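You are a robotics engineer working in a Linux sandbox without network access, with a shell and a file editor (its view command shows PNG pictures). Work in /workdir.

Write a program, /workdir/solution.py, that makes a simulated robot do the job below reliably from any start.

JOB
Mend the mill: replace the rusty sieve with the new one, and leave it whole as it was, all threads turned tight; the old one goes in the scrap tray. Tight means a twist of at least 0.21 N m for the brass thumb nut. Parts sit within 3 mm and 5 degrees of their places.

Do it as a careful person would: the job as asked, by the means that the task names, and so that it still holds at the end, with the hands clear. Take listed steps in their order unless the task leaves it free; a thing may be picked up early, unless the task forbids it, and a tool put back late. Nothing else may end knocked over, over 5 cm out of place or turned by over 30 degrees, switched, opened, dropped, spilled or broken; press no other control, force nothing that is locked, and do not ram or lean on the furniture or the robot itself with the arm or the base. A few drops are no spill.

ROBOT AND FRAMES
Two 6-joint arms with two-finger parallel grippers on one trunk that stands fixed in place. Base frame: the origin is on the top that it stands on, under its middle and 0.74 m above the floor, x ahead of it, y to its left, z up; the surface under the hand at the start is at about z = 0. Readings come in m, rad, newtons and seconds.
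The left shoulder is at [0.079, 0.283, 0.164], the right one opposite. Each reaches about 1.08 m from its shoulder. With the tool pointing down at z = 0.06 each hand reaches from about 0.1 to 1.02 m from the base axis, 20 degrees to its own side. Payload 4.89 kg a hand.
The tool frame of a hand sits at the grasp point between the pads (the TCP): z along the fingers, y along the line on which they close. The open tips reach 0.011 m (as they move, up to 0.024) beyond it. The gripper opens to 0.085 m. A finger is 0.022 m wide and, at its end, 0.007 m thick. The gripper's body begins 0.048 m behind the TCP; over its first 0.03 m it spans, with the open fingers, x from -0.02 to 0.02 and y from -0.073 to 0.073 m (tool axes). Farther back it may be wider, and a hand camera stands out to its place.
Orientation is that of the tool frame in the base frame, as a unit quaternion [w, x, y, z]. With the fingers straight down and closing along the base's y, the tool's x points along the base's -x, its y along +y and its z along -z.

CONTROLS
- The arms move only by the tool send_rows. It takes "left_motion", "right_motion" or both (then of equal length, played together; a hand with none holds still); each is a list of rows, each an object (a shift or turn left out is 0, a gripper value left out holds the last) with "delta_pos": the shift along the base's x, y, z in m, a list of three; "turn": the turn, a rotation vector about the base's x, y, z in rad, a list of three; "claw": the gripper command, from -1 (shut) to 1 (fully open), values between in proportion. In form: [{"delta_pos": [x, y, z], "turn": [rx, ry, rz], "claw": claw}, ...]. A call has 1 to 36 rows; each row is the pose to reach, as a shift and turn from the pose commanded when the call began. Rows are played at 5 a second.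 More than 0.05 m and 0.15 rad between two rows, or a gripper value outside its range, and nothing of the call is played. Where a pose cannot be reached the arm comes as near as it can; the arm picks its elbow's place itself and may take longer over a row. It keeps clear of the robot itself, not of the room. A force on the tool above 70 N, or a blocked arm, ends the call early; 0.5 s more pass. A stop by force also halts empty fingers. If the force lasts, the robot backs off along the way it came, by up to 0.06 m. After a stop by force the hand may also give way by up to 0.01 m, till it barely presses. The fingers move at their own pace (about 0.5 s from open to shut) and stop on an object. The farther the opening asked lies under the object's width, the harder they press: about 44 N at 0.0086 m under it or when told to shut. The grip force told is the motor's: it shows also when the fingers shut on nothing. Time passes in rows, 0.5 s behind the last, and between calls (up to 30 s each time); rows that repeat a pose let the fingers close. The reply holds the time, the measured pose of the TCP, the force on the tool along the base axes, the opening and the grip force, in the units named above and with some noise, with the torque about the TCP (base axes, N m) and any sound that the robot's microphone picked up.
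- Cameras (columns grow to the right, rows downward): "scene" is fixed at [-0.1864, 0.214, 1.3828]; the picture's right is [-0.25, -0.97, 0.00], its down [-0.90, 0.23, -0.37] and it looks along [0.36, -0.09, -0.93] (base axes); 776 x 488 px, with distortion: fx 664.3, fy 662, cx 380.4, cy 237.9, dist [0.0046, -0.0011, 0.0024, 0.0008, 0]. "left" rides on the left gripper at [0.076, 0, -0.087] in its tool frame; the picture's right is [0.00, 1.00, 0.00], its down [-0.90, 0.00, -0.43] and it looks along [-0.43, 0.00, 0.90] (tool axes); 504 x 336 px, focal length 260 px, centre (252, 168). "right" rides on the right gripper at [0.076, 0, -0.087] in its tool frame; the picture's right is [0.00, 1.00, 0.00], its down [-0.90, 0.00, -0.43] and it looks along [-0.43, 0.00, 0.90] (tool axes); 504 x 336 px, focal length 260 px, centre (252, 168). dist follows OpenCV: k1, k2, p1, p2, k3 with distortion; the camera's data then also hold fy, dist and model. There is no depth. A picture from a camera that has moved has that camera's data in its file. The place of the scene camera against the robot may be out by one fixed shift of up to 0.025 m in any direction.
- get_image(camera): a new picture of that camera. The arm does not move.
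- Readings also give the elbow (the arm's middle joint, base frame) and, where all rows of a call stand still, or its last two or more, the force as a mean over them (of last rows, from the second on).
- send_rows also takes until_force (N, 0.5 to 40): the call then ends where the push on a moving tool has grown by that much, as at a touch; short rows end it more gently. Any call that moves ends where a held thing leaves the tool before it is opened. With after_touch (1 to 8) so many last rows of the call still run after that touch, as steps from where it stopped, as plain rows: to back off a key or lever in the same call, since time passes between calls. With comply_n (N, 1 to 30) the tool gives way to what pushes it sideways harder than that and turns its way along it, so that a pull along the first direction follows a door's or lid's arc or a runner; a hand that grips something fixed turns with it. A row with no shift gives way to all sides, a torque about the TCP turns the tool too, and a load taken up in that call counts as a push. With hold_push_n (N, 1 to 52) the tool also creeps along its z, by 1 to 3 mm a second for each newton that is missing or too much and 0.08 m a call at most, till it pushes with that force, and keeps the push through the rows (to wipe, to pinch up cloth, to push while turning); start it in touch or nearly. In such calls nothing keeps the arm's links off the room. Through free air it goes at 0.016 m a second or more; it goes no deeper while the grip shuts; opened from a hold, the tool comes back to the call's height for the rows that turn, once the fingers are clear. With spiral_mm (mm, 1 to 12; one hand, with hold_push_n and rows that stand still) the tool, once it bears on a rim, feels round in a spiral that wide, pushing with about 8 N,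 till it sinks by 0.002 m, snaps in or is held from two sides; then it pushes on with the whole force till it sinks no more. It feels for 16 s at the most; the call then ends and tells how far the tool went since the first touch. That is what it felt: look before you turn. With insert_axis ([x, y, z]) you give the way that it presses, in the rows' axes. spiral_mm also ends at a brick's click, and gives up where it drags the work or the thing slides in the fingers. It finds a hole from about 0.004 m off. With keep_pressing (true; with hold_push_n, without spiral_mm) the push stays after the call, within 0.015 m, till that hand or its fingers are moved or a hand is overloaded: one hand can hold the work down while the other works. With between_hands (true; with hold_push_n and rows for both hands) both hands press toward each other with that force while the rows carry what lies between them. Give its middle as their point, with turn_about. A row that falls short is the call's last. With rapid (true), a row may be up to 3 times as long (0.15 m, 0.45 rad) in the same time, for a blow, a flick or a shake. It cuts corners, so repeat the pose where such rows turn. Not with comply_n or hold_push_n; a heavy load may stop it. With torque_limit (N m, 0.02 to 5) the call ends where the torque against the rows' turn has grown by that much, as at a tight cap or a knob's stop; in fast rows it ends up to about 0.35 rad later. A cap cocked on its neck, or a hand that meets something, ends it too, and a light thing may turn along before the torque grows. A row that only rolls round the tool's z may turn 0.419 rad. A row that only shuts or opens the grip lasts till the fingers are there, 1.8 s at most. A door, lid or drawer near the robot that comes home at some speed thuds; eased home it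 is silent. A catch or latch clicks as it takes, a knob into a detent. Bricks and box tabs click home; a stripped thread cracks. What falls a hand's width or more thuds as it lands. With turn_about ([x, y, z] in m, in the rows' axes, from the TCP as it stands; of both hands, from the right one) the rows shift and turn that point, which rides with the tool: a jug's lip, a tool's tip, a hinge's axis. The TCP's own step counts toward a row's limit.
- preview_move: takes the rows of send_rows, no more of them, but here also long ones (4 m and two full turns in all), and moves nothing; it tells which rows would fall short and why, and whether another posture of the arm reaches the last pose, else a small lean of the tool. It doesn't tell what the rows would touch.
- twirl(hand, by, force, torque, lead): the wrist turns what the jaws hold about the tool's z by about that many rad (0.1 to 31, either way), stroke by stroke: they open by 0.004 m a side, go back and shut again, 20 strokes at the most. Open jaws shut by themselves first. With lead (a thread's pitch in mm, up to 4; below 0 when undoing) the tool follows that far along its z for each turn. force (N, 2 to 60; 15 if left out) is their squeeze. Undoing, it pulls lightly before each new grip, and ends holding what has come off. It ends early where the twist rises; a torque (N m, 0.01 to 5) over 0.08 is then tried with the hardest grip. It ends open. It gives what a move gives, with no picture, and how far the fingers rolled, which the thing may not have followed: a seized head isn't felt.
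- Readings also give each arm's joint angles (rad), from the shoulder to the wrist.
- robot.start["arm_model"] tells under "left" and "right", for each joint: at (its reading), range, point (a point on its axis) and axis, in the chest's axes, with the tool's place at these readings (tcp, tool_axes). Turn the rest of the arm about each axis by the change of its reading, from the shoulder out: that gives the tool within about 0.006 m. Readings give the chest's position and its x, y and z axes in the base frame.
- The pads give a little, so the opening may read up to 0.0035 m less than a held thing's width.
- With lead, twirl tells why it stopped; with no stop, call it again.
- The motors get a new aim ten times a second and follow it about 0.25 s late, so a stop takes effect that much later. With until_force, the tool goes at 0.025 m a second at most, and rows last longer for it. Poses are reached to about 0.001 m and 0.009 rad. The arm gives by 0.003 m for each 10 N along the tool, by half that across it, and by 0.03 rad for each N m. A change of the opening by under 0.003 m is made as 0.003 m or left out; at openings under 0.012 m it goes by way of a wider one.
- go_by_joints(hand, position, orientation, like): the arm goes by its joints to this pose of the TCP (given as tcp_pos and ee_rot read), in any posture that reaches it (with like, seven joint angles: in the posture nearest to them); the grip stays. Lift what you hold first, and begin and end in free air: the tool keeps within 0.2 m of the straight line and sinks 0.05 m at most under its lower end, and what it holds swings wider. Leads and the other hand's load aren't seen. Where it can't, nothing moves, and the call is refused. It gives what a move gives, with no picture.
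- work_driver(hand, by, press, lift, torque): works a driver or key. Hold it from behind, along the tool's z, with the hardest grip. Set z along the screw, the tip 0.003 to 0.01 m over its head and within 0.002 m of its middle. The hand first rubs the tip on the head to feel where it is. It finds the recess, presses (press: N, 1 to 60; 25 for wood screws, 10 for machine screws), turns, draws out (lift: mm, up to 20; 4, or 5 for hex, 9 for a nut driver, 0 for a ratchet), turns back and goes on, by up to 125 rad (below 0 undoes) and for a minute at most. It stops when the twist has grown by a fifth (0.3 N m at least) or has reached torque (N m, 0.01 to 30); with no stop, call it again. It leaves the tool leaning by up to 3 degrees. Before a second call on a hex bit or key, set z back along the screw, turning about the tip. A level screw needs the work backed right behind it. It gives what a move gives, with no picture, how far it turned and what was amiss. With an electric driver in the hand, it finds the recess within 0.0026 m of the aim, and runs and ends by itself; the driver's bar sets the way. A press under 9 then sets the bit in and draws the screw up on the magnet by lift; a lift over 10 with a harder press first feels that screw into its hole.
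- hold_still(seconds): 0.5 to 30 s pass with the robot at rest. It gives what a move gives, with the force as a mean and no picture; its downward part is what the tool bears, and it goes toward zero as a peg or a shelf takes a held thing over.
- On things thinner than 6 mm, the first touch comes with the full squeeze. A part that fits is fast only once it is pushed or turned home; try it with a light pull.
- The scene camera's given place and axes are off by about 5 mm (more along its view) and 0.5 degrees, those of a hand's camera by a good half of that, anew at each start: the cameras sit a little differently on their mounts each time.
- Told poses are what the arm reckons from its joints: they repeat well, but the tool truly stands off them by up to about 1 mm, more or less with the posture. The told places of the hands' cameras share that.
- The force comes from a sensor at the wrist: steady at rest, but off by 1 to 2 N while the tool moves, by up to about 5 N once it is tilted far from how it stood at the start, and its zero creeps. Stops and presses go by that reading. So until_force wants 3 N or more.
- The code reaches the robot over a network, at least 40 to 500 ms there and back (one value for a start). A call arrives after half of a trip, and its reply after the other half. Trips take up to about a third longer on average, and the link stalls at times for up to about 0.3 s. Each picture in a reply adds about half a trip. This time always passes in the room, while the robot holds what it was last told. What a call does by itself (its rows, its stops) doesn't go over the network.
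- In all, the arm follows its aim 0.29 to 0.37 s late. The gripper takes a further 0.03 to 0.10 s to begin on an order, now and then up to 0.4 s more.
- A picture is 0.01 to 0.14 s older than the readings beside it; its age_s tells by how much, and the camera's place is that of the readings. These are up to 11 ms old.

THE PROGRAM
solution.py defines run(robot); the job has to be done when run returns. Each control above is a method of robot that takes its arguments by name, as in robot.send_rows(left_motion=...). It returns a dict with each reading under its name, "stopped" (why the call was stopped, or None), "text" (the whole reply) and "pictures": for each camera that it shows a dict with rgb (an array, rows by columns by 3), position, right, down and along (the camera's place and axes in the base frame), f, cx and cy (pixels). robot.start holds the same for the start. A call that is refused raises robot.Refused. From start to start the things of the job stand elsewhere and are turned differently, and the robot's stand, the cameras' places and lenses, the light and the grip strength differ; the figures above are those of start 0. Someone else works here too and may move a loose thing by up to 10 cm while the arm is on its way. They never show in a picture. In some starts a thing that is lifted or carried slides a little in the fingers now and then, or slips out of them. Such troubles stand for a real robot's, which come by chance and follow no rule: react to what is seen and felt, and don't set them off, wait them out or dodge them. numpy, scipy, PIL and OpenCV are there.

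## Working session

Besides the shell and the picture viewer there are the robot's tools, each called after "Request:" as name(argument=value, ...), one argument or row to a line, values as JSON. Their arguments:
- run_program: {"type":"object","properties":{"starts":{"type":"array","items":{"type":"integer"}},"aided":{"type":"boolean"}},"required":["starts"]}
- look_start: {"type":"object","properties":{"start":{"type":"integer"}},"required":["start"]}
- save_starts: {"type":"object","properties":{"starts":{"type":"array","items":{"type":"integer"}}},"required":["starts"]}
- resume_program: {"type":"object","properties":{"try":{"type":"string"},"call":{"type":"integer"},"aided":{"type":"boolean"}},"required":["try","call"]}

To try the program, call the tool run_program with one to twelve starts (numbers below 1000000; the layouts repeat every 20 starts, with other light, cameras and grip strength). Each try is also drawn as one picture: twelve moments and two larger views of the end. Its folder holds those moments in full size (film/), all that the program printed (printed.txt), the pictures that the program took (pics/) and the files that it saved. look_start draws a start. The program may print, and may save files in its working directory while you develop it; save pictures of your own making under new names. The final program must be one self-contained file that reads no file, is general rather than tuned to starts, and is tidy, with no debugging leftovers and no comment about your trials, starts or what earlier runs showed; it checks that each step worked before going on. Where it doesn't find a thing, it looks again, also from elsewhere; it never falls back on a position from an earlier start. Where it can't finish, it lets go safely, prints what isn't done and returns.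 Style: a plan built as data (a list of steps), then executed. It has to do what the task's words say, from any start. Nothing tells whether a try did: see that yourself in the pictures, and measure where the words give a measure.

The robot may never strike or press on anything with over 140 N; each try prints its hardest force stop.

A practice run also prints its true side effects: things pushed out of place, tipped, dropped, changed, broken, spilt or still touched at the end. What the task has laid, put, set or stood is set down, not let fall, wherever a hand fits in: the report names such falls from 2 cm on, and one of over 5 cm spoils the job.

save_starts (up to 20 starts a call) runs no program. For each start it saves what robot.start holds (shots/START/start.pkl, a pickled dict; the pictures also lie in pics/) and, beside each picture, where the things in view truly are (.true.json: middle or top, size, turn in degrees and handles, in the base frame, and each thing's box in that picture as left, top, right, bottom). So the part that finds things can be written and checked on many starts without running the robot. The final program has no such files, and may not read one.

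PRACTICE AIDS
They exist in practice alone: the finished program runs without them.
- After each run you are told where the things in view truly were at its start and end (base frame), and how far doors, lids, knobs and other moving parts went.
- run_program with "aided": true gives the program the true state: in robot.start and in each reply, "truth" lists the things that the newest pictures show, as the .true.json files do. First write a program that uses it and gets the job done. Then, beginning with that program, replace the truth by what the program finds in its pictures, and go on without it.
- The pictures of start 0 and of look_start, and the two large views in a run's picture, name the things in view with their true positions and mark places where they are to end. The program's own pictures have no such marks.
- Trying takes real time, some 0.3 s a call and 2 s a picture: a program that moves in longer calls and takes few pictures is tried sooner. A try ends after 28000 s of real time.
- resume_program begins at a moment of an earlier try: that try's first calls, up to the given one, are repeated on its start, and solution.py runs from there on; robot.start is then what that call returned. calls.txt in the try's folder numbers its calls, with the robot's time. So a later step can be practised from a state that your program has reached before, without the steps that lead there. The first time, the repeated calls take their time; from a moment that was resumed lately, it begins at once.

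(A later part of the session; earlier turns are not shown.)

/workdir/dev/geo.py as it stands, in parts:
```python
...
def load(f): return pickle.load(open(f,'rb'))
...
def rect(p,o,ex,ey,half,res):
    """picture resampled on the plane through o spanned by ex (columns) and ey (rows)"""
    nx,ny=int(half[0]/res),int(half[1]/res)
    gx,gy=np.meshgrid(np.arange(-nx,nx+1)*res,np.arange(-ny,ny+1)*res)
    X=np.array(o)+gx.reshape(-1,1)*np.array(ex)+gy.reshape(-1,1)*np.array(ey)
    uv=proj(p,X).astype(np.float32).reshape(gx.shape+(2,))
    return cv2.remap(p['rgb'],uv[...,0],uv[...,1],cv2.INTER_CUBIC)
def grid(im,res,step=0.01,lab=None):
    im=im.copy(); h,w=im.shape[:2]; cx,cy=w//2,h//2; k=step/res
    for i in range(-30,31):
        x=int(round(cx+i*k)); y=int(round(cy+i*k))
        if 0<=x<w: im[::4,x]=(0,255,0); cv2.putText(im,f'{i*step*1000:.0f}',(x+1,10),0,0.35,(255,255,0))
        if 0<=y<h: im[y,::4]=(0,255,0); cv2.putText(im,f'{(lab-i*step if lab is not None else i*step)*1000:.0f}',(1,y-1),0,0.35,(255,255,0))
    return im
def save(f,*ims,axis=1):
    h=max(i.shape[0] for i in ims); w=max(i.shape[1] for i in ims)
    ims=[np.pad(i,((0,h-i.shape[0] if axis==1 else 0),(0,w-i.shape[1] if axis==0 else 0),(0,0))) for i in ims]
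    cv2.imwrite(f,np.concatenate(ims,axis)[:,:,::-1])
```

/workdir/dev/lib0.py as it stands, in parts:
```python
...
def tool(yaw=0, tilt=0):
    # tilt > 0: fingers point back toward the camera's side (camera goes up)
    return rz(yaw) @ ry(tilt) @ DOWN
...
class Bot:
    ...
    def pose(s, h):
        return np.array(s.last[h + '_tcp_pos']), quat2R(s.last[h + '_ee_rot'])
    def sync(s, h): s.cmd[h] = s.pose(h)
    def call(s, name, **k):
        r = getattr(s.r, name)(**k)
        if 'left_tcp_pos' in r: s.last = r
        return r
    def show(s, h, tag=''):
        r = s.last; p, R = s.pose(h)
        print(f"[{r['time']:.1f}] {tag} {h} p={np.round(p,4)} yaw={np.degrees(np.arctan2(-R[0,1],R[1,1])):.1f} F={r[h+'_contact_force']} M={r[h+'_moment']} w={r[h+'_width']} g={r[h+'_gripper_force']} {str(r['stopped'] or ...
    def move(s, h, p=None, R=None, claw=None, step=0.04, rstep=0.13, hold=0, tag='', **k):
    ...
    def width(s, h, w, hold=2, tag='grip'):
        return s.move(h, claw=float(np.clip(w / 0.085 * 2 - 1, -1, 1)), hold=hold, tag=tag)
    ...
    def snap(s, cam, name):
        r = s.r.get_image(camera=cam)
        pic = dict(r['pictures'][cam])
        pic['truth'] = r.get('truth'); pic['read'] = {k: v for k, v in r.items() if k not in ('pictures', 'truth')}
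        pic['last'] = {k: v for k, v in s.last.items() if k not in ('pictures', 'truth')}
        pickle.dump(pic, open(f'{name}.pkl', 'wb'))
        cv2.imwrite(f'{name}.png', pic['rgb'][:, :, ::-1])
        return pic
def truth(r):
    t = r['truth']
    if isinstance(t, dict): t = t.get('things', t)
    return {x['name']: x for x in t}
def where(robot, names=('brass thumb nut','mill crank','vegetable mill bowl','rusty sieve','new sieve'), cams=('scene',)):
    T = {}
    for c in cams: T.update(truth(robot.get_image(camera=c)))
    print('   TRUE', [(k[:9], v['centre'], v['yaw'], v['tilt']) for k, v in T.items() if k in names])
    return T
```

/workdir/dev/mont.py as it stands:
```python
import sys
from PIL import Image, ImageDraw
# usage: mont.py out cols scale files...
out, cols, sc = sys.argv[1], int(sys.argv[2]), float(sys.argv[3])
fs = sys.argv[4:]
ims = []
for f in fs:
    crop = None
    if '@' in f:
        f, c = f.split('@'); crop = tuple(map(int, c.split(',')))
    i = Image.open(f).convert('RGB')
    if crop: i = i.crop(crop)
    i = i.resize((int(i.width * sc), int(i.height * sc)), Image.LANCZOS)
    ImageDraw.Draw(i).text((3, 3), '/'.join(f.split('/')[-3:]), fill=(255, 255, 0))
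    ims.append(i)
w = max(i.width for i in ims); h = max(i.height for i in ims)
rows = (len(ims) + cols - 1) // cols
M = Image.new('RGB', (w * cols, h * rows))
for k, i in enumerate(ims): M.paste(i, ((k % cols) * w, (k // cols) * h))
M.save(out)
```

```bash
cd /workdir; cat runs/006*/printed.txt | cut -c1-260 | head -23
```

```text
[305.2]  err=[0.  0.  0.1] right p=[ 0.291  -0.007   0.2601] yaw=-90.2 F=[0.0, 0.1, -1.3] M=[0.01, 0.02, 0.0] w=0.0201 g=35.0 
   TRUE [('vegetable', [0.314, 0.018, 0.085], -88.0, 0), ('new sieve', [0.242, 0.183, 0.024], -88.0, 0), ('mill cran', [0.292, -0.024, 0.236], -88.0, 1), ('brass thu', [0.422, -0.127, 0.021], -86.0, 0), ('rusty sie', [0.291, -0.007, 0.06], -88.0, 0)]
[307.3]  err=[ 0.3 -0.2 -0.3] right p=[ 0.3913 -0.0572  0.2997] yaw=-90.2 F=[0.1, 0.0, -1.1] M=[0.03, 0.04, 0.01] w=0.0201 g=34.3 
[310.6]  err=[ 0.4 -0.2  0.1] left p=[0.3914 0.2998 0.3001] yaw=-90.1 F=[0.6, -0.2, -0.8] M=[-0.04, 0.12, -0.01] w=0.0853 g=0.0 
[313.0] look err=[-0.1  0.1 -0.1] left p=[0.3909 0.0516 0.2871] yaw=-90.0 F=[0.3, -1.4, -0.8] M=[0.01, 0.05, 0.0] w=0.0853 g=0.0 
[316.9]  err=[ 0.2 -0.1  0.1] right p=[ 0.3912 -0.0571  0.3001] yaw=-0.1 F=[0.3, 0.0, -0.9] M=[-0.02, 0.09, 0.01] w=0.0201 g=34.6 
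[320.6]  err=[ 0.1 -0.2  0.2] right p=[ 0.3911 -0.0572  0.3002] yaw=89.8 F=[0.5, 0.0, -1.1] M=[-0.03, 0.07, 0.01] w=0.0201 g=34.9 
[324.3]  err=[ 0.1 -0.2  0.8] right p=[ 0.3911 -0.0572  0.3008] yaw=178.6 F=[0.7, -0.2, -1.0] M=[0.01, 0.07, 0.0] w=0.0201 g=34.4 
[328.9]  err=[0.  0.1 0.2] right p=[ 0.391  -0.0569  0.3002] yaw=45.2 F=[0.6, 0.0, -1.1] M=[-0.03, 0.12, 0.0] w=0.0201 g=35.6 
[333.5]  err=[ 0.   0.1 -0.2] right p=[ 0.421  -0.2499  0.2998] yaw=-89.8 F=[0.1, 0.0, -1.1] M=[0.01, 0.03, 0.02] w=0.0201 g=34.9 
[335.4]  err=[-0.3  0.1  0. ] right p=[ 0.4207 -0.2499  0.115 ] yaw=-90.1 F=[0.4, 0.0, -0.7] M=[0.01, 0.06, 0.02] w=0.0201 g=35.1 
[338.5] TOUCH err=[-0.4  0.5 16.3] right p=[ 0.4206 -0.2495  0.0963] yaw=-90.1 F=[0.4, -0.3, -0.5] M=[0.05, 0.08, 0.01] w=0.0201 g=34.8 stopped in row 12 (right hand): the force on the tool changed by as much as was asked; the
   TRUE [('mill cran', [0.422, -0.267, 0.072], -88.0, 0)]
[341.1] grip err=[0.1 0.  0. ] right p=[ 0.4207 -0.2495  0.0963] yaw=-90.1 F=[0.5, -0.2, 0.6] M=[0.01, 0.07, 0.01] w=0.0304 g=0.0 
   TRUE [('mill cran', [0.422, -0.267, 0.072], -88.0, 0)]
[344.1] grip err=[ 0.1  0.  -0.1] right p=[ 0.4207 -0.2495  0.0962] yaw=-90.1 F=[0.7, -0.4, 0.7] M=[0.04, 0.11, 0.01] w=0.0853 g=0.1 
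   TRUE [('mill cran', [0.422, -0.267, 0.072], -88.0, 0)]
[346.3]  err=[ 0.  -0.2  0.8] right p=[ 0.421  -0.2502  0.2008] yaw=-90.1 F=[0.5, -0.2, -0.2] M=[0.0, 0.08, -0.01] w=0.0853 g=0.0 
   TRUE [('mill cran', [0.422, -0.267, 0.072], -88.0, 0)]
[350.1]  err=[ 0.1 -0.3  0.3] right p=[ 0.4211 -0.4003  0.3003] yaw=0.1 F=[0.2, 0.0, 0.1] M=[-0.03, 0.04, 0.0] w=0.0853 g=0.1 
[354.3]  err=[-0.2  0.6 -0.2] left p=[0.2908 0.2006 0.2498] yaw=-0.1 F=[0.4, -0.6, 1.7] M=[0.04, -0.1, -0.03] w=0.0397 g=0.1 
[356.5]  err=[-0.1  0.  -0.1] left p=[ 0.2986 -0.007   0.2202] yaw=-0.3 F=[0.4, -0.6, 2.2] M=[0.02, -0.13, -0.01] w=0.0397 g=0.1 
[358.2]  err=[-0.1  0.6 -0.3] left p=[ 0.2986 -0.0064  0.167 ] yaw=-0.1 F=[0.6, -0.8, 2.4] M=[0.07, -0.12, -0.03] w=0.0397 g=0.0 
```

```bash
cd /workdir/runs/006_start2; python3 ../../dev/mont.py ../../v/a.png 3 1 crank_side1.png crank_side2.png crank_side3.png crank_side4.png crank_rel3.png sv_above.png sv_post.png sv_touch.png sv_grip.png sv_l1.png sv_l2.png sc.png@150,80,654,416
```

```text
(no output)
```

View /workdir/v/a.png

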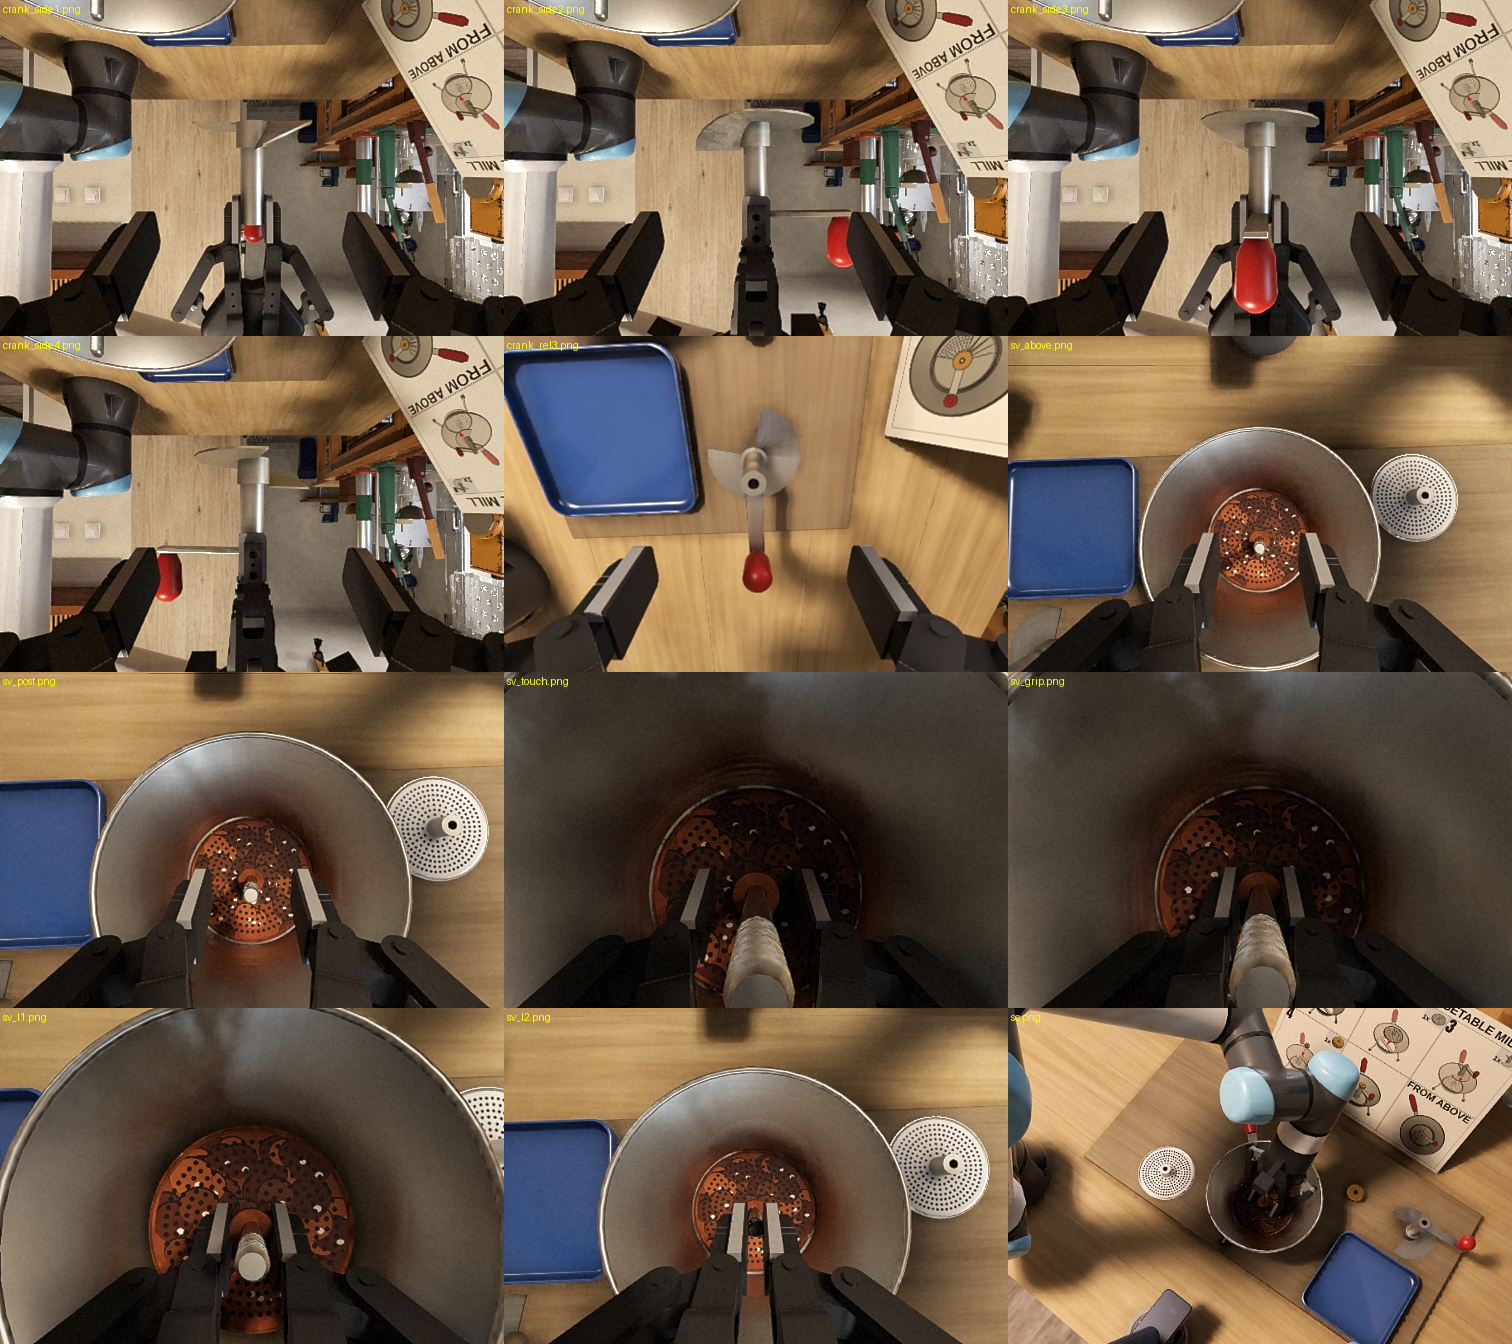

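```bash
cd /workdir
tail -12 runs/006_start2/calls.txt | tr '\n' ';'; cat > dev/e6.py <<'EOF'
def extra(r): return [l for l in r['text'].split('\n') if not l.startswith(('left','right','chest','time'))]
def run(robot):
    b = Bot(robot)
    h='left'
    p,R=b.cmd[h]
    for k in range(3):
        b.width(h,0.0122,hold=4)
        r=b.move(h,p+[0,0,0.12],step=0.005,hold=1,until_force=4); print(extra(r))
        if r['left_width']>0.015: break
        b.snap(h,f'lost{k}'); where(robot)
        b.width(h,0.04); b.move(h,p,R,step=0.01,hold=1,until_force=4)
    b.snap(h,'held'); where(robot)
    # hub bottom is at .048 for p; post top .158 -> touches at +.110
    for dx,dy in [(0,0),(0.5,0),(1,0),(1.5,0),(2,0),(-1,0),(-1.5,0),(-2,0),(0,1),(0,-1),(0,1.5),(0,-1.5),(0,2.5)]:
        q=p+[dx/1000,dy/1000,0.114]
        b.move(h,q,hold=1,step=0.01,tag='  .')
        r=b.move(h,q-[0,0,0.016],step=0.002,until_force=3,tag=f'OFF {dx} {dy}')
        if r['left_width']<0.015: return
        pp=b.cmd[h][0]; b.move(h,[pp[0],pp[1],q[2]],step=0.01,tag='  .')
    where(robot)
    q=p+[0.003,0.001,0.113]
    b.move(h,q,hold=1)
    r=b.call('send_rows',left_motion=[{}]*5,hold_push_n=6,spiral_mm=5,insert_axis=[0,0,-1]); b.sync(h); b.show(h,'SPIRAL'); print(extra(r), r['stopped']); where(robot); print(p)
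EOF
cat dev/lib0.py dev/e6.py > solution.py
```

```text
122 366.8 s get_image;123 367.1 s get_image;124 368.4 s send_rows;125 370.3 s send_rows;126 370.6 s get_image;127 370.8 s get_image;128 373.5 s send_rows;129 373.7 s get_image;130 377.6 s send_rows;131 377.7 s get_image;132 378.0 s get_image;133 379.8 s hold_still;
```

Request:
resume_program(
  try="006_start2",
  call=124,
  aided=true,
)

```text
start 2: the program ran to its end; ended at 449 s after 47 calls; force stops 0; side effects: vm disc old is still touched; picture: runs/007_start2/film.png
truly, at the start (base frame, m): vegetable mill bowl middle [0.317, 0.02, 0.085], turned -88.0 degrees; new sieve middle [0.242, 0.183, 0.024], turned -88.0 degrees; mill crank middle [0.294, -0.022, 0.114], turned -88.0 degrees; brass thumb nut middle [0.294, -0.005, 0.146], turned -88.0 degrees; rusty sieve middle [0.294, -0.005, 0.06], turned -88.0 degrees; scrap top [0.277, -0.231, 0.016], turned -88.0 degrees; leaflet middle [0.655, -0.02, 0.133], turned -90.0 degrees; mill board middle [0.354, -0.003, 0.006], turned -88.0 degrees; cheese mill middle [0.885, -0.338, 0.245], turned 90.0 degrees
truly, at the end (base frame, m): vegetable mill bowl middle [0.314, 0.018, 0.085], turned -88.0 degrees; new sieve middle [0.242, 0.183, 0.024], turned -88.0 degrees; mill crank middle [0.422, -0.267, 0.072], turned -88.0 degrees; brass thumb nut middle [0.422, -0.127, 0.021], turned -86.0 degrees; rusty sieve middle [0.292, -0.007, 0.106], turned -84.0 degrees; scrap top [0.277, -0.231, 0.016], turned -88.0 degrees; mill board middle [0.354, -0.003, 0.006], turned -88.0 degrees; scrap tray middle [0.277, -0.231, 0.021], turned -88.0 degrees; leaflet middle [0.655, -0.02, 0.133], turned -90.0 degrees
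w=0.0201 g=34.9 stopped in row 5 (left hand): the force on the tool changed by as much as was asked; the c
[422.9]   . err=[-0.2  0.   0.6] left p=[ 0.2993 -0.0078  0.1915] yaw=-0.1 F=[0.1, -0.8, 1.0] M=[0.06, -0.13, -0.06] w=0.0201 g=34.9 
[424.0]   . err=[-0.3 -0.4  0.2] left p=[ 0.2989 -0.0057  0.1911] yaw=-0.1 F=[0.1, -0.6, 1.3] M=[0.02, -0.16, -0.03] w=0.0201 g=34.7 
[426.6] OFF 0 1.5 err=[-0.6 -0.6 -0.1] left p=[ 0.2986 -0.0059  0.1748] yaw=-0.1 F=[0.0, -0.8, 1.1] M=[0.05, -0.16, -0.05] w=0.0201 g=35.2 
[427.8]   . err=[-0.7 -0.6 -0. ] left p=[ 0.2985 -0.0059  0.1909] yaw=-0.1 F=[0.2, -0.6, 0.7] M=[0.02, -0.11, -0.03] w=0.0201 g=35.1 
[429.1]   . err=[-0.5  0.1  0.7] left p=[ 0.2987 -0.0082  0.1916] yaw=-0.1 F=[0.6, -0.7, 1.2] M=[0.03, -0.07, -0.04] w=0.0201 g=34.9 
[430.9] OFF 0 -1.5 err=[-0.3  0.3 10. ] left p=[ 0.2989 -0.008   0.1849] yaw=-0.1 F=[0.1, 0.1, 1.9] M=[0.06, -0.14, -0.03] w=0.0201 g=34.7 stopped in row 6 (left hand): the force on the tool changed by as much as was asked; the c
[431.8]   . err=[ 0.1 -0.2  0.2] left p=[ 0.299  -0.0082  0.1911] yaw=-0.1 F=[-0.1, -0.7, 1.2] M=[0.04, -0.18, -0.04] w=0.0201 g=35.3 
[433.0]   . err=[ 0.1 -1.2  0.1] left p=[ 0.2993 -0.0055  0.191 ] yaw=-0.1 F=[0.3, -1.1, 1.0] M=[0.08, -0.12, -0.07] w=0.0201 g=34.5 
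[434.8] OFF 0 2.5 err=[-0.1 -1.3 10.4] left p=[ 0.2991 -0.0056  0.1853] yaw=-0.1 F=[0.2, -0.9, 0.9] M=[0.06, -0.14, -0.05] w=0.0201 g=34.7 stopped in row 6 (left hand): the force on the tool changed by as much as was asked; the c
[435.8]   . err=[ 0.9  0.8 -0.5] left p=[ 0.3    -0.0048  0.1904] yaw=-0.1 F=[0.0, -0.6, 0.8] M=[0.03, -0.13, -0.04] w=0.0201 g=35.2 
   TRUE [('vegetable', [0.314, 0.018, 0.085], -88.0, 0), ('new sieve', [0.242, 0.183, 0.024], -88.0, 0), ('mill cran', [0.422, -0.267, 0.072], -88.0, 0), ('brass thu', [0.422, -0.127, 0.021], -86.0, 0), ('rusty sie', [0.292, -0.005, 0.174], -84.0, 0)]
[437.3]  err=[ 0.6  0.4 -0.6] left p=[ 0.3028 -0.0054  0.1893] yaw=-0.1 F=[0.4, -0.7, 0.9] M=[0.03, -0.09, -0.05] w=0.0201 g=35.2 
[448.9] SPIRAL left p=[ 0.2993 -0.0069  0.123 ] yaw=-0.2 F=[0.3, -0.6, 1.8] M=[0.03, -0.18, 0.0] w=0.0201 g=35.0 
['the left tool went since the first touch: [-0.0034, -0.0014, -0.0637]'] None
   TRUE [('vegetable', [0.314, 0.018, 0.085], -88.0, 0), ('new sieve', [0.242, 0.183, 0.024], -88.0, 0), ('mill cran', [0.422, -0.267, 0.072], -88.0, 0), ('brass thu', [0.422, -0.127, 0.021], -86.0, 0), ('rusty sie', [0.292, -0.007, 0.106], -84.0, 1)]
[ 0.2992 -0.0068  0.0769]
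```

```bash
cd /workdir; grep -v '  \. ' runs/007*/printed.txt | cut -c1-230 | head -16
```

```text
[370.3] grip err=[0. 0. 0.] left p=[ 0.2992 -0.0068  0.0769] yaw=-0.1 F=[-0.3, -0.2, 2.3] M=[0.01, -0.17, -0.02] w=0.0201 g=34.7 
[376.2]  err=[-0.3 -0.3 -0.4] left p=[ 0.2989 -0.0071  0.1965] yaw=-0.1 F=[0.0, -0.9, 1.1] M=[0.05, -0.14, -0.06] w=0.0201 g=34.6 
[]
   TRUE [('vegetable', [0.314, 0.018, 0.085], -88.0, 0), ('new sieve', [0.242, 0.183, 0.024], -88.0, 0), ('mill cran', [0.422, -0.267, 0.072], -88.0, 0), ('brass thu', [0.422, -0.127, 0.021], -86.0, 0), ('rusty sie', [0.291, -0.00
[380.4] OFF 0 0 err=[-0.9 -0.2 -0.7] left p=[ 0.2983 -0.007   0.1742] yaw=-0.1 F=[0.3, -0.7, 1.4] M=[0.05, -0.14, -0.02] w=0.0201 g=34.8 
[385.3] OFF 0.5 0 err=[-0.5  0.4  0.1] left p=[ 0.2992 -0.0064  0.175 ] yaw=-0.1 F=[0.5, -0.7, 1.5] M=[0.04, -0.13, -0.03] w=0.0201 g=35.0 
[390.2] OFF 1 0 err=[-0.4  0.4  0. ] left p=[ 0.2998 -0.0064  0.1749] yaw=-0.1 F=[0.2, -1.0, 1.3] M=[0.08, -0.14, -0.03] w=0.0201 g=34.8 
[395.2] OFF 1.5 0 err=[-0.5  0.3 -0.3] left p=[ 0.3002 -0.0065  0.1746] yaw=-0.2 F=[0.3, -0.4, 1.0] M=[0.02, -0.12, 0.0] w=0.0201 g=35.1 
[399.2] OFF 2 0 err=[-0.6  0.2 10.7] left p=[ 0.3006 -0.0066  0.1856] yaw=-0.3 F=[-0.3, -1.2, 2.1] M=[0.03, -0.11, -0.03] w=0.0201 g=35.2 stopped in row 5 (left hand): the force on the tool changed by as much as was asked; the c
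[404.0] OFF -1 0 err=[-0.2  0.1  0.1] left p=[ 0.298  -0.0067  0.175 ] yaw=-0.1 F=[0.5, -0.8, 1.3] M=[0.05, -0.09, -0.03] w=0.0201 g=34.3 
[408.9] OFF -1.5 0 err=[0.2 0.3 0.1] left p=[ 0.2979 -0.0065  0.175 ] yaw=-0.1 F=[0.2, -0.8, 1.5] M=[0.06, -0.15, -0.03] w=0.0201 g=34.7 
[413.8] OFF -2 0 err=[0.5 0.1 0.5] left p=[ 0.2977 -0.0067  0.1754] yaw=-0.1 F=[0.7, -0.7, 1.3] M=[0.04, -0.09, -0.02] w=0.0201 g=34.9 
[418.0] OFF 0 1 err=[ 0.   0.2 10.2] left p=[ 0.2992 -0.0056  0.1851] yaw=-0.1 F=[0.2, -0.4, 1.4] M=[-0.01, -0.14, -0.02] w=0.0201 g=34.8 stopped in row 6 (left hand): the force on the tool changed by as much as was asked; the c
[421.9] OFF 0 -1 err=[ 0.3  0.  10.1] left p=[ 0.2995 -0.0078  0.185 ] yaw=-0.1 F=[0.2, 0.2, 1.9] M=[0.04, -0.12, -0.03] w=0.0201 g=34.9 stopped in row 5 (left hand): the force on the tool changed by as much as was asked; the c
[426.6] OFF 0 1.5 err=[-0.6 -0.6 -0.1] left p=[ 0.2986 -0.0059  0.1748] yaw=-0.1 F=[0.0, -0.8, 1.1] M=[0.05, -0.16, -0.05] w=0.0201 g=35.2 
[430.9] OFF 0 -1.5 err=[-0.3  0.3 10. ] left p=[ 0.2989 -0.008   0.1849] yaw=-0.1 F=[0.1, 0.1, 1.9] M=[0.06, -0.14, -0.03] w=0.0201 g=34.7 stopped in row 6 (left hand): the force on the tool changed by as much as was asked; the c
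```

```bash
cd /workdir; cat > dev/e7.py <<'EOF'
def extra(r): return [l for l in r['text'].split('\n') if not l.startswith(('left','right','chest','time'))]
def roll(b,h,ang,rate,dz=0,tag='roll',hold=0,**k):
    p,R=b.cmd[h]; n=int(np.ceil(abs(ang)/rate))
    rows=[{'turn':(R[:,2]*ang*i/n).tolist(),'delta_pos':[0,0,dz*i/n]} for i in list(range(1,n+1))+[n]*hold]
    r=b.call('send_rows',**{h+'_motion':rows},**k)
    b.cmd[h]=(p+[0,0,dz],Rot.from_rotvec(R[:,2]*ang).as_matrix()@R)
    if r['stopped']: b.cmd[h]=(b.cmd[h][0],b.pose(h)[1])
    b.show(h,tag+f" q6={r[h+'_joint angles'][6]}"); return r
def run(robot):
    b = Bot(robot); h='right'
    W=('brass thumb nut','vegetable mill bowl')
    n=np.array([0.2905,-0.007,0])
    b.move(h,n+[0,0,0.192],tool(190),hold=1)
    for dx,dy in [(1,0),(2,0),(-2,0),(0,2),(0,0)]:
        q=n+[dx/1000,dy/1000,0.190]
        b.move(h,q,hold=1,step=0.01,tag='  .')
        r=b.move(h,q-[0,0,0.022],step=0.002,until_force=3,tag=f'OFF {dx} {dy}')
        if (dx,dy)!=(0,0):
            pp=b.cmd[h][0]; b.move(h,[pp[0],pp[1],q[2]],step=0.01,tag='  .')
    where(robot,W); b.snap(h,'seat')
    b.cmd[h]=(np.r_[n[:2],b.cmd[h][0][2]],tool(190))
    for k in range(11):
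        if k<7:
            r=roll(b,h,5.0,0.4,dz=-0.001-(0.0005 if k==0 else 0),torque_limit=0.12)
        else:
            r=roll(b,h,5.0,0.14,dz=-0.001,torque_limit=0.1)
        where(robot,W)
        if r['stopped']: break
        b.width(h,0.042,hold=0,tag='  .'); roll(b,h,-5.0,0.41,tag='  .'); b.width(h,0.023,hold=0,tag='  .')
    b.call('hold_still',seconds=0.5); b.show(h)
    for k in range(14):
        r=roll(b,h,0.03,0.03,hold=2); print([ (k,v) for k,v in r.items() if 'mean' in k and k.startswith('right')], extra(r))
        if abs(r['right_moment'][2])>0.45: break
    where(robot,W)
EOF
cat dev/lib0.py dev/e7.py > solution.py
```

```text
(no output)
```

Request:
resume_program(
  try="003_start2",
  call=40,
  aided=true,
)

```text
start 2: the program ran to its end; ended at 374 s after 70 calls; force stops 0; side effects: vm nut is still touched; picture: runs/008_start2/film.png
truly, at the start (base frame, m): vegetable mill bowl middle [0.317, 0.02, 0.085], turned -88.0 degrees; new sieve middle [0.242, 0.183, 0.024], turned -88.0 degrees; mill crank middle [0.294, -0.022, 0.114], turned -88.0 degrees; brass thumb nut middle [0.294, -0.005, 0.146], turned -88.0 degrees; rusty sieve middle [0.294, -0.005, 0.06], turned -88.0 degrees; scrap top [0.277, -0.231, 0.016], turned -88.0 degrees; leaflet middle [0.655, -0.02, 0.133], turned -90.0 degrees; mill board middle [0.354, -0.003, 0.006], turned -88.0 degrees; cheese mill middle [0.885, -0.338, 0.245], turned 90.0 degrees
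truly, at the end (base frame, m): vegetable mill bowl middle [0.315, 0.016, 0.085], turned -90.0 degrees; new sieve middle [0.242, 0.183, 0.024], turned -88.0 degrees; mill crank middle [0.291, -0.024, 0.114], turned -90.0 degrees; brass thumb nut middle [0.291, -0.008, 0.146], turned 88.0 degrees; rusty sieve middle [0.291, -0.007, 0.06], turned -90.0 degrees; scrap top [0.277, -0.231, 0.016], turned -88.0 degrees; mill board middle [0.354, -0.003, 0.006], turned -88.0 degrees; scrap tray middle [0.277, -0.231, 0.021], turned -88.0 degrees; leaflet middle [0.655, -0.02, 0.133], turned -90.0 degrees
 0.05] w=0.0316 g=34.3 
[355.6] roll q6=0.168 right p=[ 0.2912 -0.0075  0.1658] yaw=34.7 F=[0.3, -1.0, 1.1] M=[-0.1, -0.05, -0.04] w=0.0316 g=34.2 
[('right_mean force', [0.5, -0.31, 0.67])] []
[357.0] roll q6=0.199 right p=[ 0.2913 -0.0075  0.1658] yaw=32.9 F=[0.5, 0.2, 0.1] M=[-0.08, -0.01, 0.07] w=0.0313 g=33.5 
[('right_mean force', [0.61, -0.16, 0.43])] []
[358.4] roll q6=0.227 right p=[ 0.2913 -0.0075  0.1658] yaw=31.2 F=[0.7, -0.7, 0.7] M=[0.08, 0.17, 0.01] w=0.0313 g=33.8 
[('right_mean force', [0.51, -0.25, 0.38])] []
[359.8] roll q6=0.257 right p=[ 0.2913 -0.0076  0.1658] yaw=29.5 F=[0.6, 0.1, -0.1] M=[0.1, 0.17, 0.1] w=0.0313 g=33.8 
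[('right_mean force', [0.44, -0.34, 0.33])] []
[361.2] roll q6=0.286 right p=[ 0.2913 -0.0076  0.1658] yaw=27.8 F=[0.1, 0.4, 0.1] M=[-0.04, 0.01, 0.15] w=0.0313 g=33.7 
[('right_mean force', [0.43, -0.16, 0.27])] []
[362.5] roll q6=0.318 right p=[ 0.2913 -0.0076  0.1658] yaw=26.0 F=[0.0, 0.1, 0.3] M=[-0.11, -0.08, 0.13] w=0.0313 g=33.9 
[('right_mean force', [0.44, -0.19, 0.36])] []
[363.9] roll q6=0.346 right p=[ 0.2913 -0.0076  0.1658] yaw=24.3 F=[-0.1, -0.8, 0.9] M=[-0.12, -0.05, 0.11] w=0.0313 g=33.1 
[('right_mean force', [0.36, -0.22, 0.29])] []
[365.3] roll q6=0.375 right p=[ 0.2913 -0.0077  0.1657] yaw=22.6 F=[0.2, -0.3, 0.3] M=[-0.09, -0.05, 0.15] w=0.0313 g=33.4 
[('right_mean force', [0.34, -0.35, 0.39])] []
[366.7] roll q6=0.407 right p=[ 0.2913 -0.0077  0.1657] yaw=20.9 F=[0.4, -0.5, 0.7] M=[-0.14, -0.04, 0.16] w=0.0313 g=33.4 
[('right_mean force', [0.35, -0.3, 0.27])] []
[368.1] roll q6=0.431 right p=[ 0.2913 -0.0077  0.1657] yaw=19.3 F=[0.4, -0.5, 1.1] M=[-0.13, -0.02, 0.16] w=0.0307 g=33.1 
[('right_mean force', [0.44, -0.33, 0.26])] []
[369.4] roll q6=0.463 right p=[ 0.2913 -0.0077  0.1657] yaw=17.6 F=[0.4, -1.0, 0.6] M=[0.02, 0.11, 0.15] w=0.0307 g=32.8 
[('right_mean force', [0.54, -0.54, 0.24])] []
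[370.8] roll q6=0.49 right p=[ 0.2913 -0.0077  0.1657] yaw=16.0 F=[0.1, 0.1, 0.3] M=[0.08, 0.01, 0.28] w=0.0307 g=34.0 
[('right_mean force', [0.34, -0.45, 0.37])] []
[372.2] roll q6=0.52 right p=[ 0.2913 -0.0078  0.1657] yaw=14.2 F=[0.1, -1.5, 1.3] M=[0.19, 0.17, 0.16] w=0.0307 g=33.3 
[('right_mean force', [0.69, -0.42, 0.31])] []
[373.6] roll q6=0.55 right p=[ 0.2913 -0.0078  0.1657] yaw=12.7 F=[0.7, 0.3, 0.7] M=[-0.01, 0.02, 0.33] w=0.0307 g=32.9 
[('right_mean force', [0.64, -0.29, 0.47])] []
   TRUE [('vegetable', [0.315, 0.016, 0.085], -90.0, 0), ('brass thu', [0.291, -0.008, 0.146], 88.0, 0)]
```

```bash
cd /workdir; grep -v '  \. ' runs/008*/printed.txt | cut -c1-200 | head -26
```

```text
[252.1]  err=[-0.4  0.4 -0.2] right p=[ 0.2901 -0.0066  0.1918] yaw=-169.9 F=[0.7, -0.3, -0.3] M=[0.03, 0.12, 0.02] w=0.0319 g=35.0 
[254.9] OFF 1 0 err=[-0.3  0.3 17.2] right p=[ 0.2912 -0.0067  0.1852] yaw=-169.9 F=[0.1, -0.6, 0.8] M=[0.04, 0.15, 0.01] w=0.0319 g=35.0 stopped in row 5 (right hand): the force on the tool changed b
[258.5] OFF 2 0 err=[ 0.   0.2 17.9] right p=[ 0.2925 -0.0068  0.1859] yaw=-169.9 F=[-0.5, 0.0, 0.1] M=[0.06, 0.09, 0.0] w=0.0319 g=34.6 stopped in row 4 (right hand): the force on the tool changed by
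[262.4] OFF -2 0 err=[ 0.7 -0.6 17.7] right p=[ 0.2892 -0.0076  0.1857] yaw=-169.9 F=[0.8, 0.2, -0.3] M=[0.0, 0.05, 0.0] w=0.0319 g=35.1 stopped in row 5 (right hand): the force on the tool changed by
[266.1] OFF 0 2 err=[-0.6  0.7 18.4] right p=[ 0.2899 -0.0043  0.1864] yaw=-169.9 F=[0.3, 0.0, 0.5] M=[0.01, 0.04, 0.01] w=0.0319 g=34.6 stopped in row 4 (right hand): the force on the tool changed by
[270.9] OFF 0 0 err=[-0.2  0.1  5.9] right p=[ 0.2903 -0.0069  0.1739] yaw=-169.9 F=[-0.9, 0.7, 0.9] M=[-0.11, 0.05, 0.0] w=0.0319 g=34.7 stopped in row 10 (right hand): the force on the tool changed 
   TRUE [('vegetable', [0.314, 0.018, 0.085], -88.0, 0), ('brass thu', [0.291, -0.007, 0.154], 104.0, 0)]
[275.2] roll q6=2.456 right p=[ 0.2902 -0.0071  0.1728] yaw=-96.3 F=[0.1, 0.2, 0.3] M=[-0.02, 0.06, 0.03] w=0.0319 g=34.9 
   TRUE [('vegetable', [0.314, 0.018, 0.085], -88.0, 0), ('brass thu', [0.291, -0.007, 0.153], 178.0, 0)]
[286.4] roll q6=2.459 right p=[ 0.2906 -0.0066  0.1719] yaw=-96.5 F=[2.2, 1.9, 0.2] M=[0.14, 0.16, 0.03] w=0.0313 g=34.1 
   TRUE [('vegetable', [0.314, 0.018, 0.085], -88.0, 0), ('brass thu', [0.291, -0.007, 0.152], -110.0, 0)]
[296.1] roll q6=2.454 right p=[ 0.2905 -0.0076  0.1706] yaw=-96.3 F=[-0.2, 0.1, 0.6] M=[-0.02, 0.03, 0.03] w=0.0319 g=34.5 
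   TRUE [('vegetable', [0.314, 0.017, 0.085], -88.0, 0), ('brass thu', [0.291, -0.007, 0.151], -36.0, 0)]
[306.4] roll q6=2.454 right p=[ 0.2904 -0.0075  0.1694] yaw=-96.3 F=[0.6, -0.1, 0.4] M=[0.02, 0.06, 0.02] w=0.0307 g=34.3 
   TRUE [('vegetable', [0.314, 0.017, 0.085], -88.0, 0), ('brass thu', [0.291, -0.007, 0.15], 38.0, 0)]
[317.5] roll q6=2.456 right p=[ 0.2901 -0.0076  0.1683] yaw=-96.3 F=[0.2, 0.2, 0.3] M=[-0.01, 0.02, 0.04] w=0.0319 g=34.1 
   TRUE [('vegetable', [0.314, 0.017, 0.085], -88.0, 0), ('brass thu', [0.291, -0.007, 0.149], 111.0, 0)]
[329.4] roll q6=2.452 right p=[ 0.2902 -0.0074  0.1675] yaw=-96.2 F=[0.7, -0.1, 0.3] M=[0.0, 0.13, 0.04] w=0.0313 g=33.7 
   TRUE [('vegetable', [0.314, 0.017, 0.085], -88.0, 0), ('brass thu', [0.291, -0.007, 0.148], -174.0, 0)]
[339.4] roll q6=2.461 right p=[ 0.291  -0.0067  0.1663] yaw=-96.6 F=[2.4, 1.9, 0.4] M=[-0.02, 0.0, 0.04] w=0.0319 g=34.5 
   TRUE [('vegetable', [0.315, 0.017, 0.085], -89.0, 0), ('brass thu', [0.291, -0.007, 0.147], -101.0, 0)]
[352.8] roll q6=0.141 right p=[ 0.2912 -0.0075  0.1658] yaw=36.1 F=[0.5, 0.2, -0.1] M=[-0.09, -0.06, -0.01] w=0.0316 g=34.3 stopped in row 20 (right hand): the torque grew by the amount asked; the com
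   TRUE [('vegetable', [0.315, 0.016, 0.085], -89.0, 0), ('brass thu', [0.291, -0.008, 0.146], 106.0, 0)]
[354.3]  right p=[ 0.2912 -0.0075  0.1658] yaw=36.2 F=[0.1, 0.4, 0.2] M=[0.07, 0.04, 0.05] w=0.0316 g=34.3 
[355.6] roll q6=0.168 right p=[ 0.2912 -0.0075  0.1658] yaw=34.7 F=[0.3, -1.0, 1.1] M=[-0.1, -0.05, -0.04] w=0.0316 g=34.2 
[('right_mean force', [0.5, -0.31, 0.67])] []
```

```bash
cd /workdir; tail -1 runs/008_start2/calls.txt; python3 - <<'EOF'
s=open('dev/e7.py').read()
open('dev/lib0.py','a').write(s[:s.index('def run')])
EOF
cat > dev/e8.py <<'EOF'
def run(robot):
    b = Bot(robot); h='right'
    W=('brass thumb nut','vegetable mill bowl')
    b.show=lambda *a: None
    for k in range(14):
        m=[]
        for i in range(5):
            r=b.call('send_rows',right_motion=[{}]); m.append(r['right_moment'][2])
        T=truth(robot.get_image(camera='right'))
        p,R=b.pose(h)
        print(f"yaw={np.degrees(np.arctan2(-R[0,1],R[1,1])):.1f}",m,round(np.mean(m),3),r['right_width'],[(T[w]['yaw']) for w in W if w in T],extra(r))
        r=roll(b,h,0.06,0.03,hold=0)
        if extra(r): print(extra(r))
EOF
cat dev/lib0.py dev/e8.py > solution.py
```

```text
110 373.7 s get_image
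```

Request:
resume_program(
  try="008_start2",
  call=110,
  aided=true,
)

```text
start 2: the program ran to its end; ended at 465 s after 98 calls; force stops 0; side effects: vm nut is still touched; picture: runs/009_start2/film.png
truly, at the start (base frame, m): vegetable mill bowl middle [0.317, 0.02, 0.085], turned -88.0 degrees; new sieve middle [0.242, 0.183, 0.024], turned -88.0 degrees; mill crank middle [0.294, -0.022, 0.114], turned -88.0 degrees; brass thumb nut middle [0.294, -0.005, 0.146], turned -88.0 degrees; rusty sieve middle [0.294, -0.005, 0.06], turned -88.0 degrees; scrap top [0.277, -0.231, 0.016], turned -88.0 degrees; leaflet middle [0.655, -0.02, 0.133], turned -90.0 degrees; mill board middle [0.354, -0.003, 0.006], turned -88.0 degrees; cheese mill middle [0.885, -0.338, 0.245], turned 90.0 degrees
truly, at the end (base frame, m): vegetable mill bowl middle [0.324, -0.006, 0.085], turned -133.0 degrees; new sieve middle [0.242, 0.183, 0.024], turned -88.0 degrees; mill crank middle [0.28, -0.019, 0.114], turned -134.0 degrees; brass thumb nut middle [0.291, -0.007, 0.146], turned 43.0 degrees; rusty sieve middle [0.291, -0.007, 0.06], turned -133.0 degrees; scrap top [0.277, -0.231, 0.016], turned -88.0 degrees; mill board middle [0.354, -0.003, 0.006], turned -88.0 degrees; scrap tray middle [0.277, -0.231, 0.021], turned -88.0 degrees; leaflet middle [0.655, -0.02, 0.133], turned -90.0 degrees
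yaw=13.1 [0.15, 0.12, 0.0, 0.0, 0.04] 0.062 0.0313 [90.0, -89.0] []
yaw=9.8 [0.19, 0.12, 0.05, 0.13, 0.08] 0.114 0.0313 [87.0, -91.0] []
yaw=6.2 [0.22, 0.1, 0.18, 0.14, 0.13] 0.154 0.0313 [84.0, -93.0] []
yaw=2.9 [0.18, 0.21, 0.15, 0.11, 0.12] 0.154 0.0313 [81.0, -96.0] []
yaw=-0.5 [0.15, 0.05, 0.12, 0.17, 0.22] 0.142 0.0313 [78.0, -98.0] []
yaw=-4.1 [0.01, 0.03, 0.02, 0.03, 0.15] 0.048 0.0313 [74.0, -102.0] []
yaw=-7.6 [0.02, 0.05, 0.05, 0.03, 0.06] 0.042 0.0313 [71.0, -105.0] []
yaw=-10.9 [0.06, 0.1, 0.05, 0.07, 0.06] 0.068 0.0313 [67.0, -109.0] []
yaw=-14.4 [0.04, 0.03, 0.1, 0.1, 0.14] 0.082 0.0313 [63.0, -112.0] []
yaw=-17.8 [0.0, 0.03, 0.02, 0.01, 0.03] 0.018 0.0313 [60.0, -116.0] []
yaw=-21.6 [0.18, 0.02, 0.14, 0.12, 0.06] 0.104 0.0313 [56.0, -120.0] []
yaw=-24.7 [0.1, 0.09, 0.05, 0.08, 0.07] 0.078 0.0313 [53.0, -123.0] []
yaw=-28.2 [0.02, 0.0, 0.04, 0.04, 0.02] 0.024 0.0313 [49.0, -126.0] []
yaw=-31.6 [0.01, -0.01, 0.08, 0.02, 0.01] 0.022 0.0313 [46.0, -130.0] []
```

```bash
cd /workdir
cat > /tmp/m.py <<'EOF'
import sys,json; sys.path.insert(0,'/workdir/dev')
from geo import *
import pickle
# red handle end points from several scene views, with true mill pose
A=[];B=[]
ims=[]
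for s in (1,9,4,16,19,8):
    p=pickle.load(open(f'/workdir/shots/{s}/start.pkl','rb'))['pictures']['scene']
    T={t['name']:t for t in json.load(open(f'/workdir/shots/{s}/pics/000_scene.true.json'))['things']}
    c=np.array(T['brass thumb nut']['centre']); a=np.radians(T['brass thumb nut']['yaw']+135)
    e=np.array([np.cos(a),np.sin(a),0])
    if s in (19,8): ims.append(grid(rect(p,[c[0],c[1],0.11]+0.1*e,e,np.cross(e,[0,0,1]),(0.12,0.03),0.0003),0.0003))
    else: ims.append(grid(rect(p,[c[0],c[1],0.12]+0.1*e,e,[0,0,-1],(0.12,0.04),0.0003),0.0003,lab=0.12))
save('/workdir/v/a.png',np.concatenate(ims[:2]+ims[4:5]),np.concatenate(ims[2:4]+ims[5:]))
EOF
python3 /tmp/m.py; sed -n 88,96p runs/008_start2/calls.txt
```

```text
88 339.4 s send_rows
89 339.7 s get_image
90 340.9 s send_rows
91 344.3 s send_rows
92 346.2 s send_rows
93 352.8 s send_rows
94 353.0 s get_image
95 354.3 s hold_still
96 355.6 s send_rows
```

View /workdir/v/a.png

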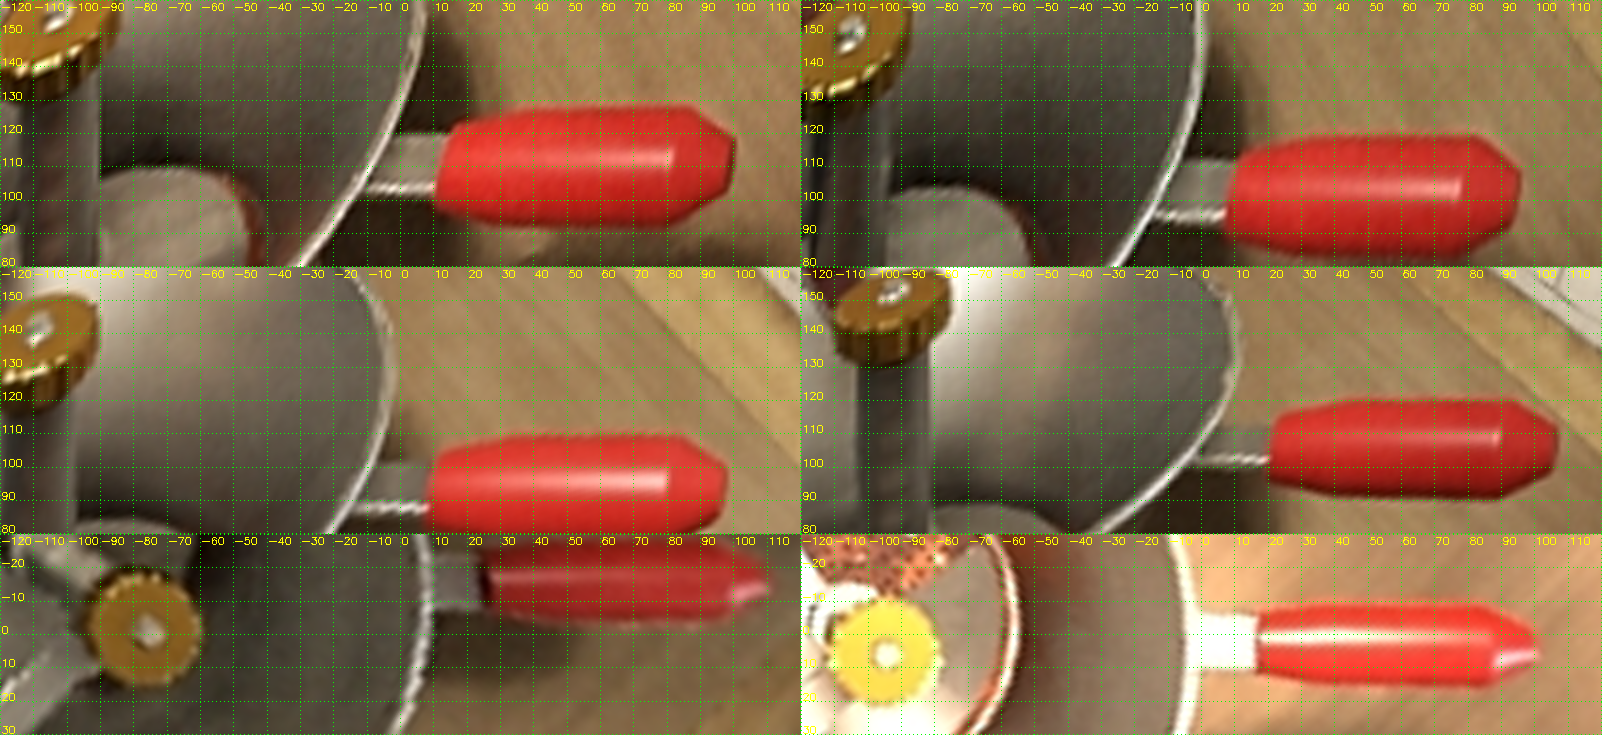

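```bash
cd /workdir; cat > dev/e9.py <<'EOF'
def run(robot):
    b = Bot(robot); h='right'
    W=('brass thumb nut','vegetable mill bowl')
    a=46; e=np.array([np.cos(np.radians(a)),np.sin(np.radians(a)),0]); g=np.array([0.291,-0.007,0.107])+0.168*e
    R=tool(a-180,-20)
    b.move('left',g+[0.02,0.08,0.15],R,claw=0.2)
    b.move('left',g-0.07*R[:,2],R)
    b.move('left',g-0.008*R[:,2],R,step=0.01,hold=1,until_force=5); b.snap('left','h0')
    b.width('left',0.018,hold=3); b.snap('left','h1'); b.snap('scene','sc'); b.show(h)
    b.show=lambda *a: None
    for k in range(24):
        m=[]
        for i in range(3):
            r=b.call('send_rows',right_motion=[{}]); m.append(r['right_moment'][2])
        T=truth(robot.get_image(camera='right'))
        p,R=b.pose(h)
        print(f"yaw={np.degrees(np.arctan2(-R[0,1],R[1,1])):.1f}",m,round(np.mean(m),3),r['right_width'],[(T[w]['yaw']) for w in W if w in T],r['left_contact_force'],extra(r))
        r=roll(b,h,0.08,0.04,hold=0)
        if extra(r): print(extra(r))
EOF
cat dev/lib0.py dev/e9.py > solution.py
```

```text
(no output)
```

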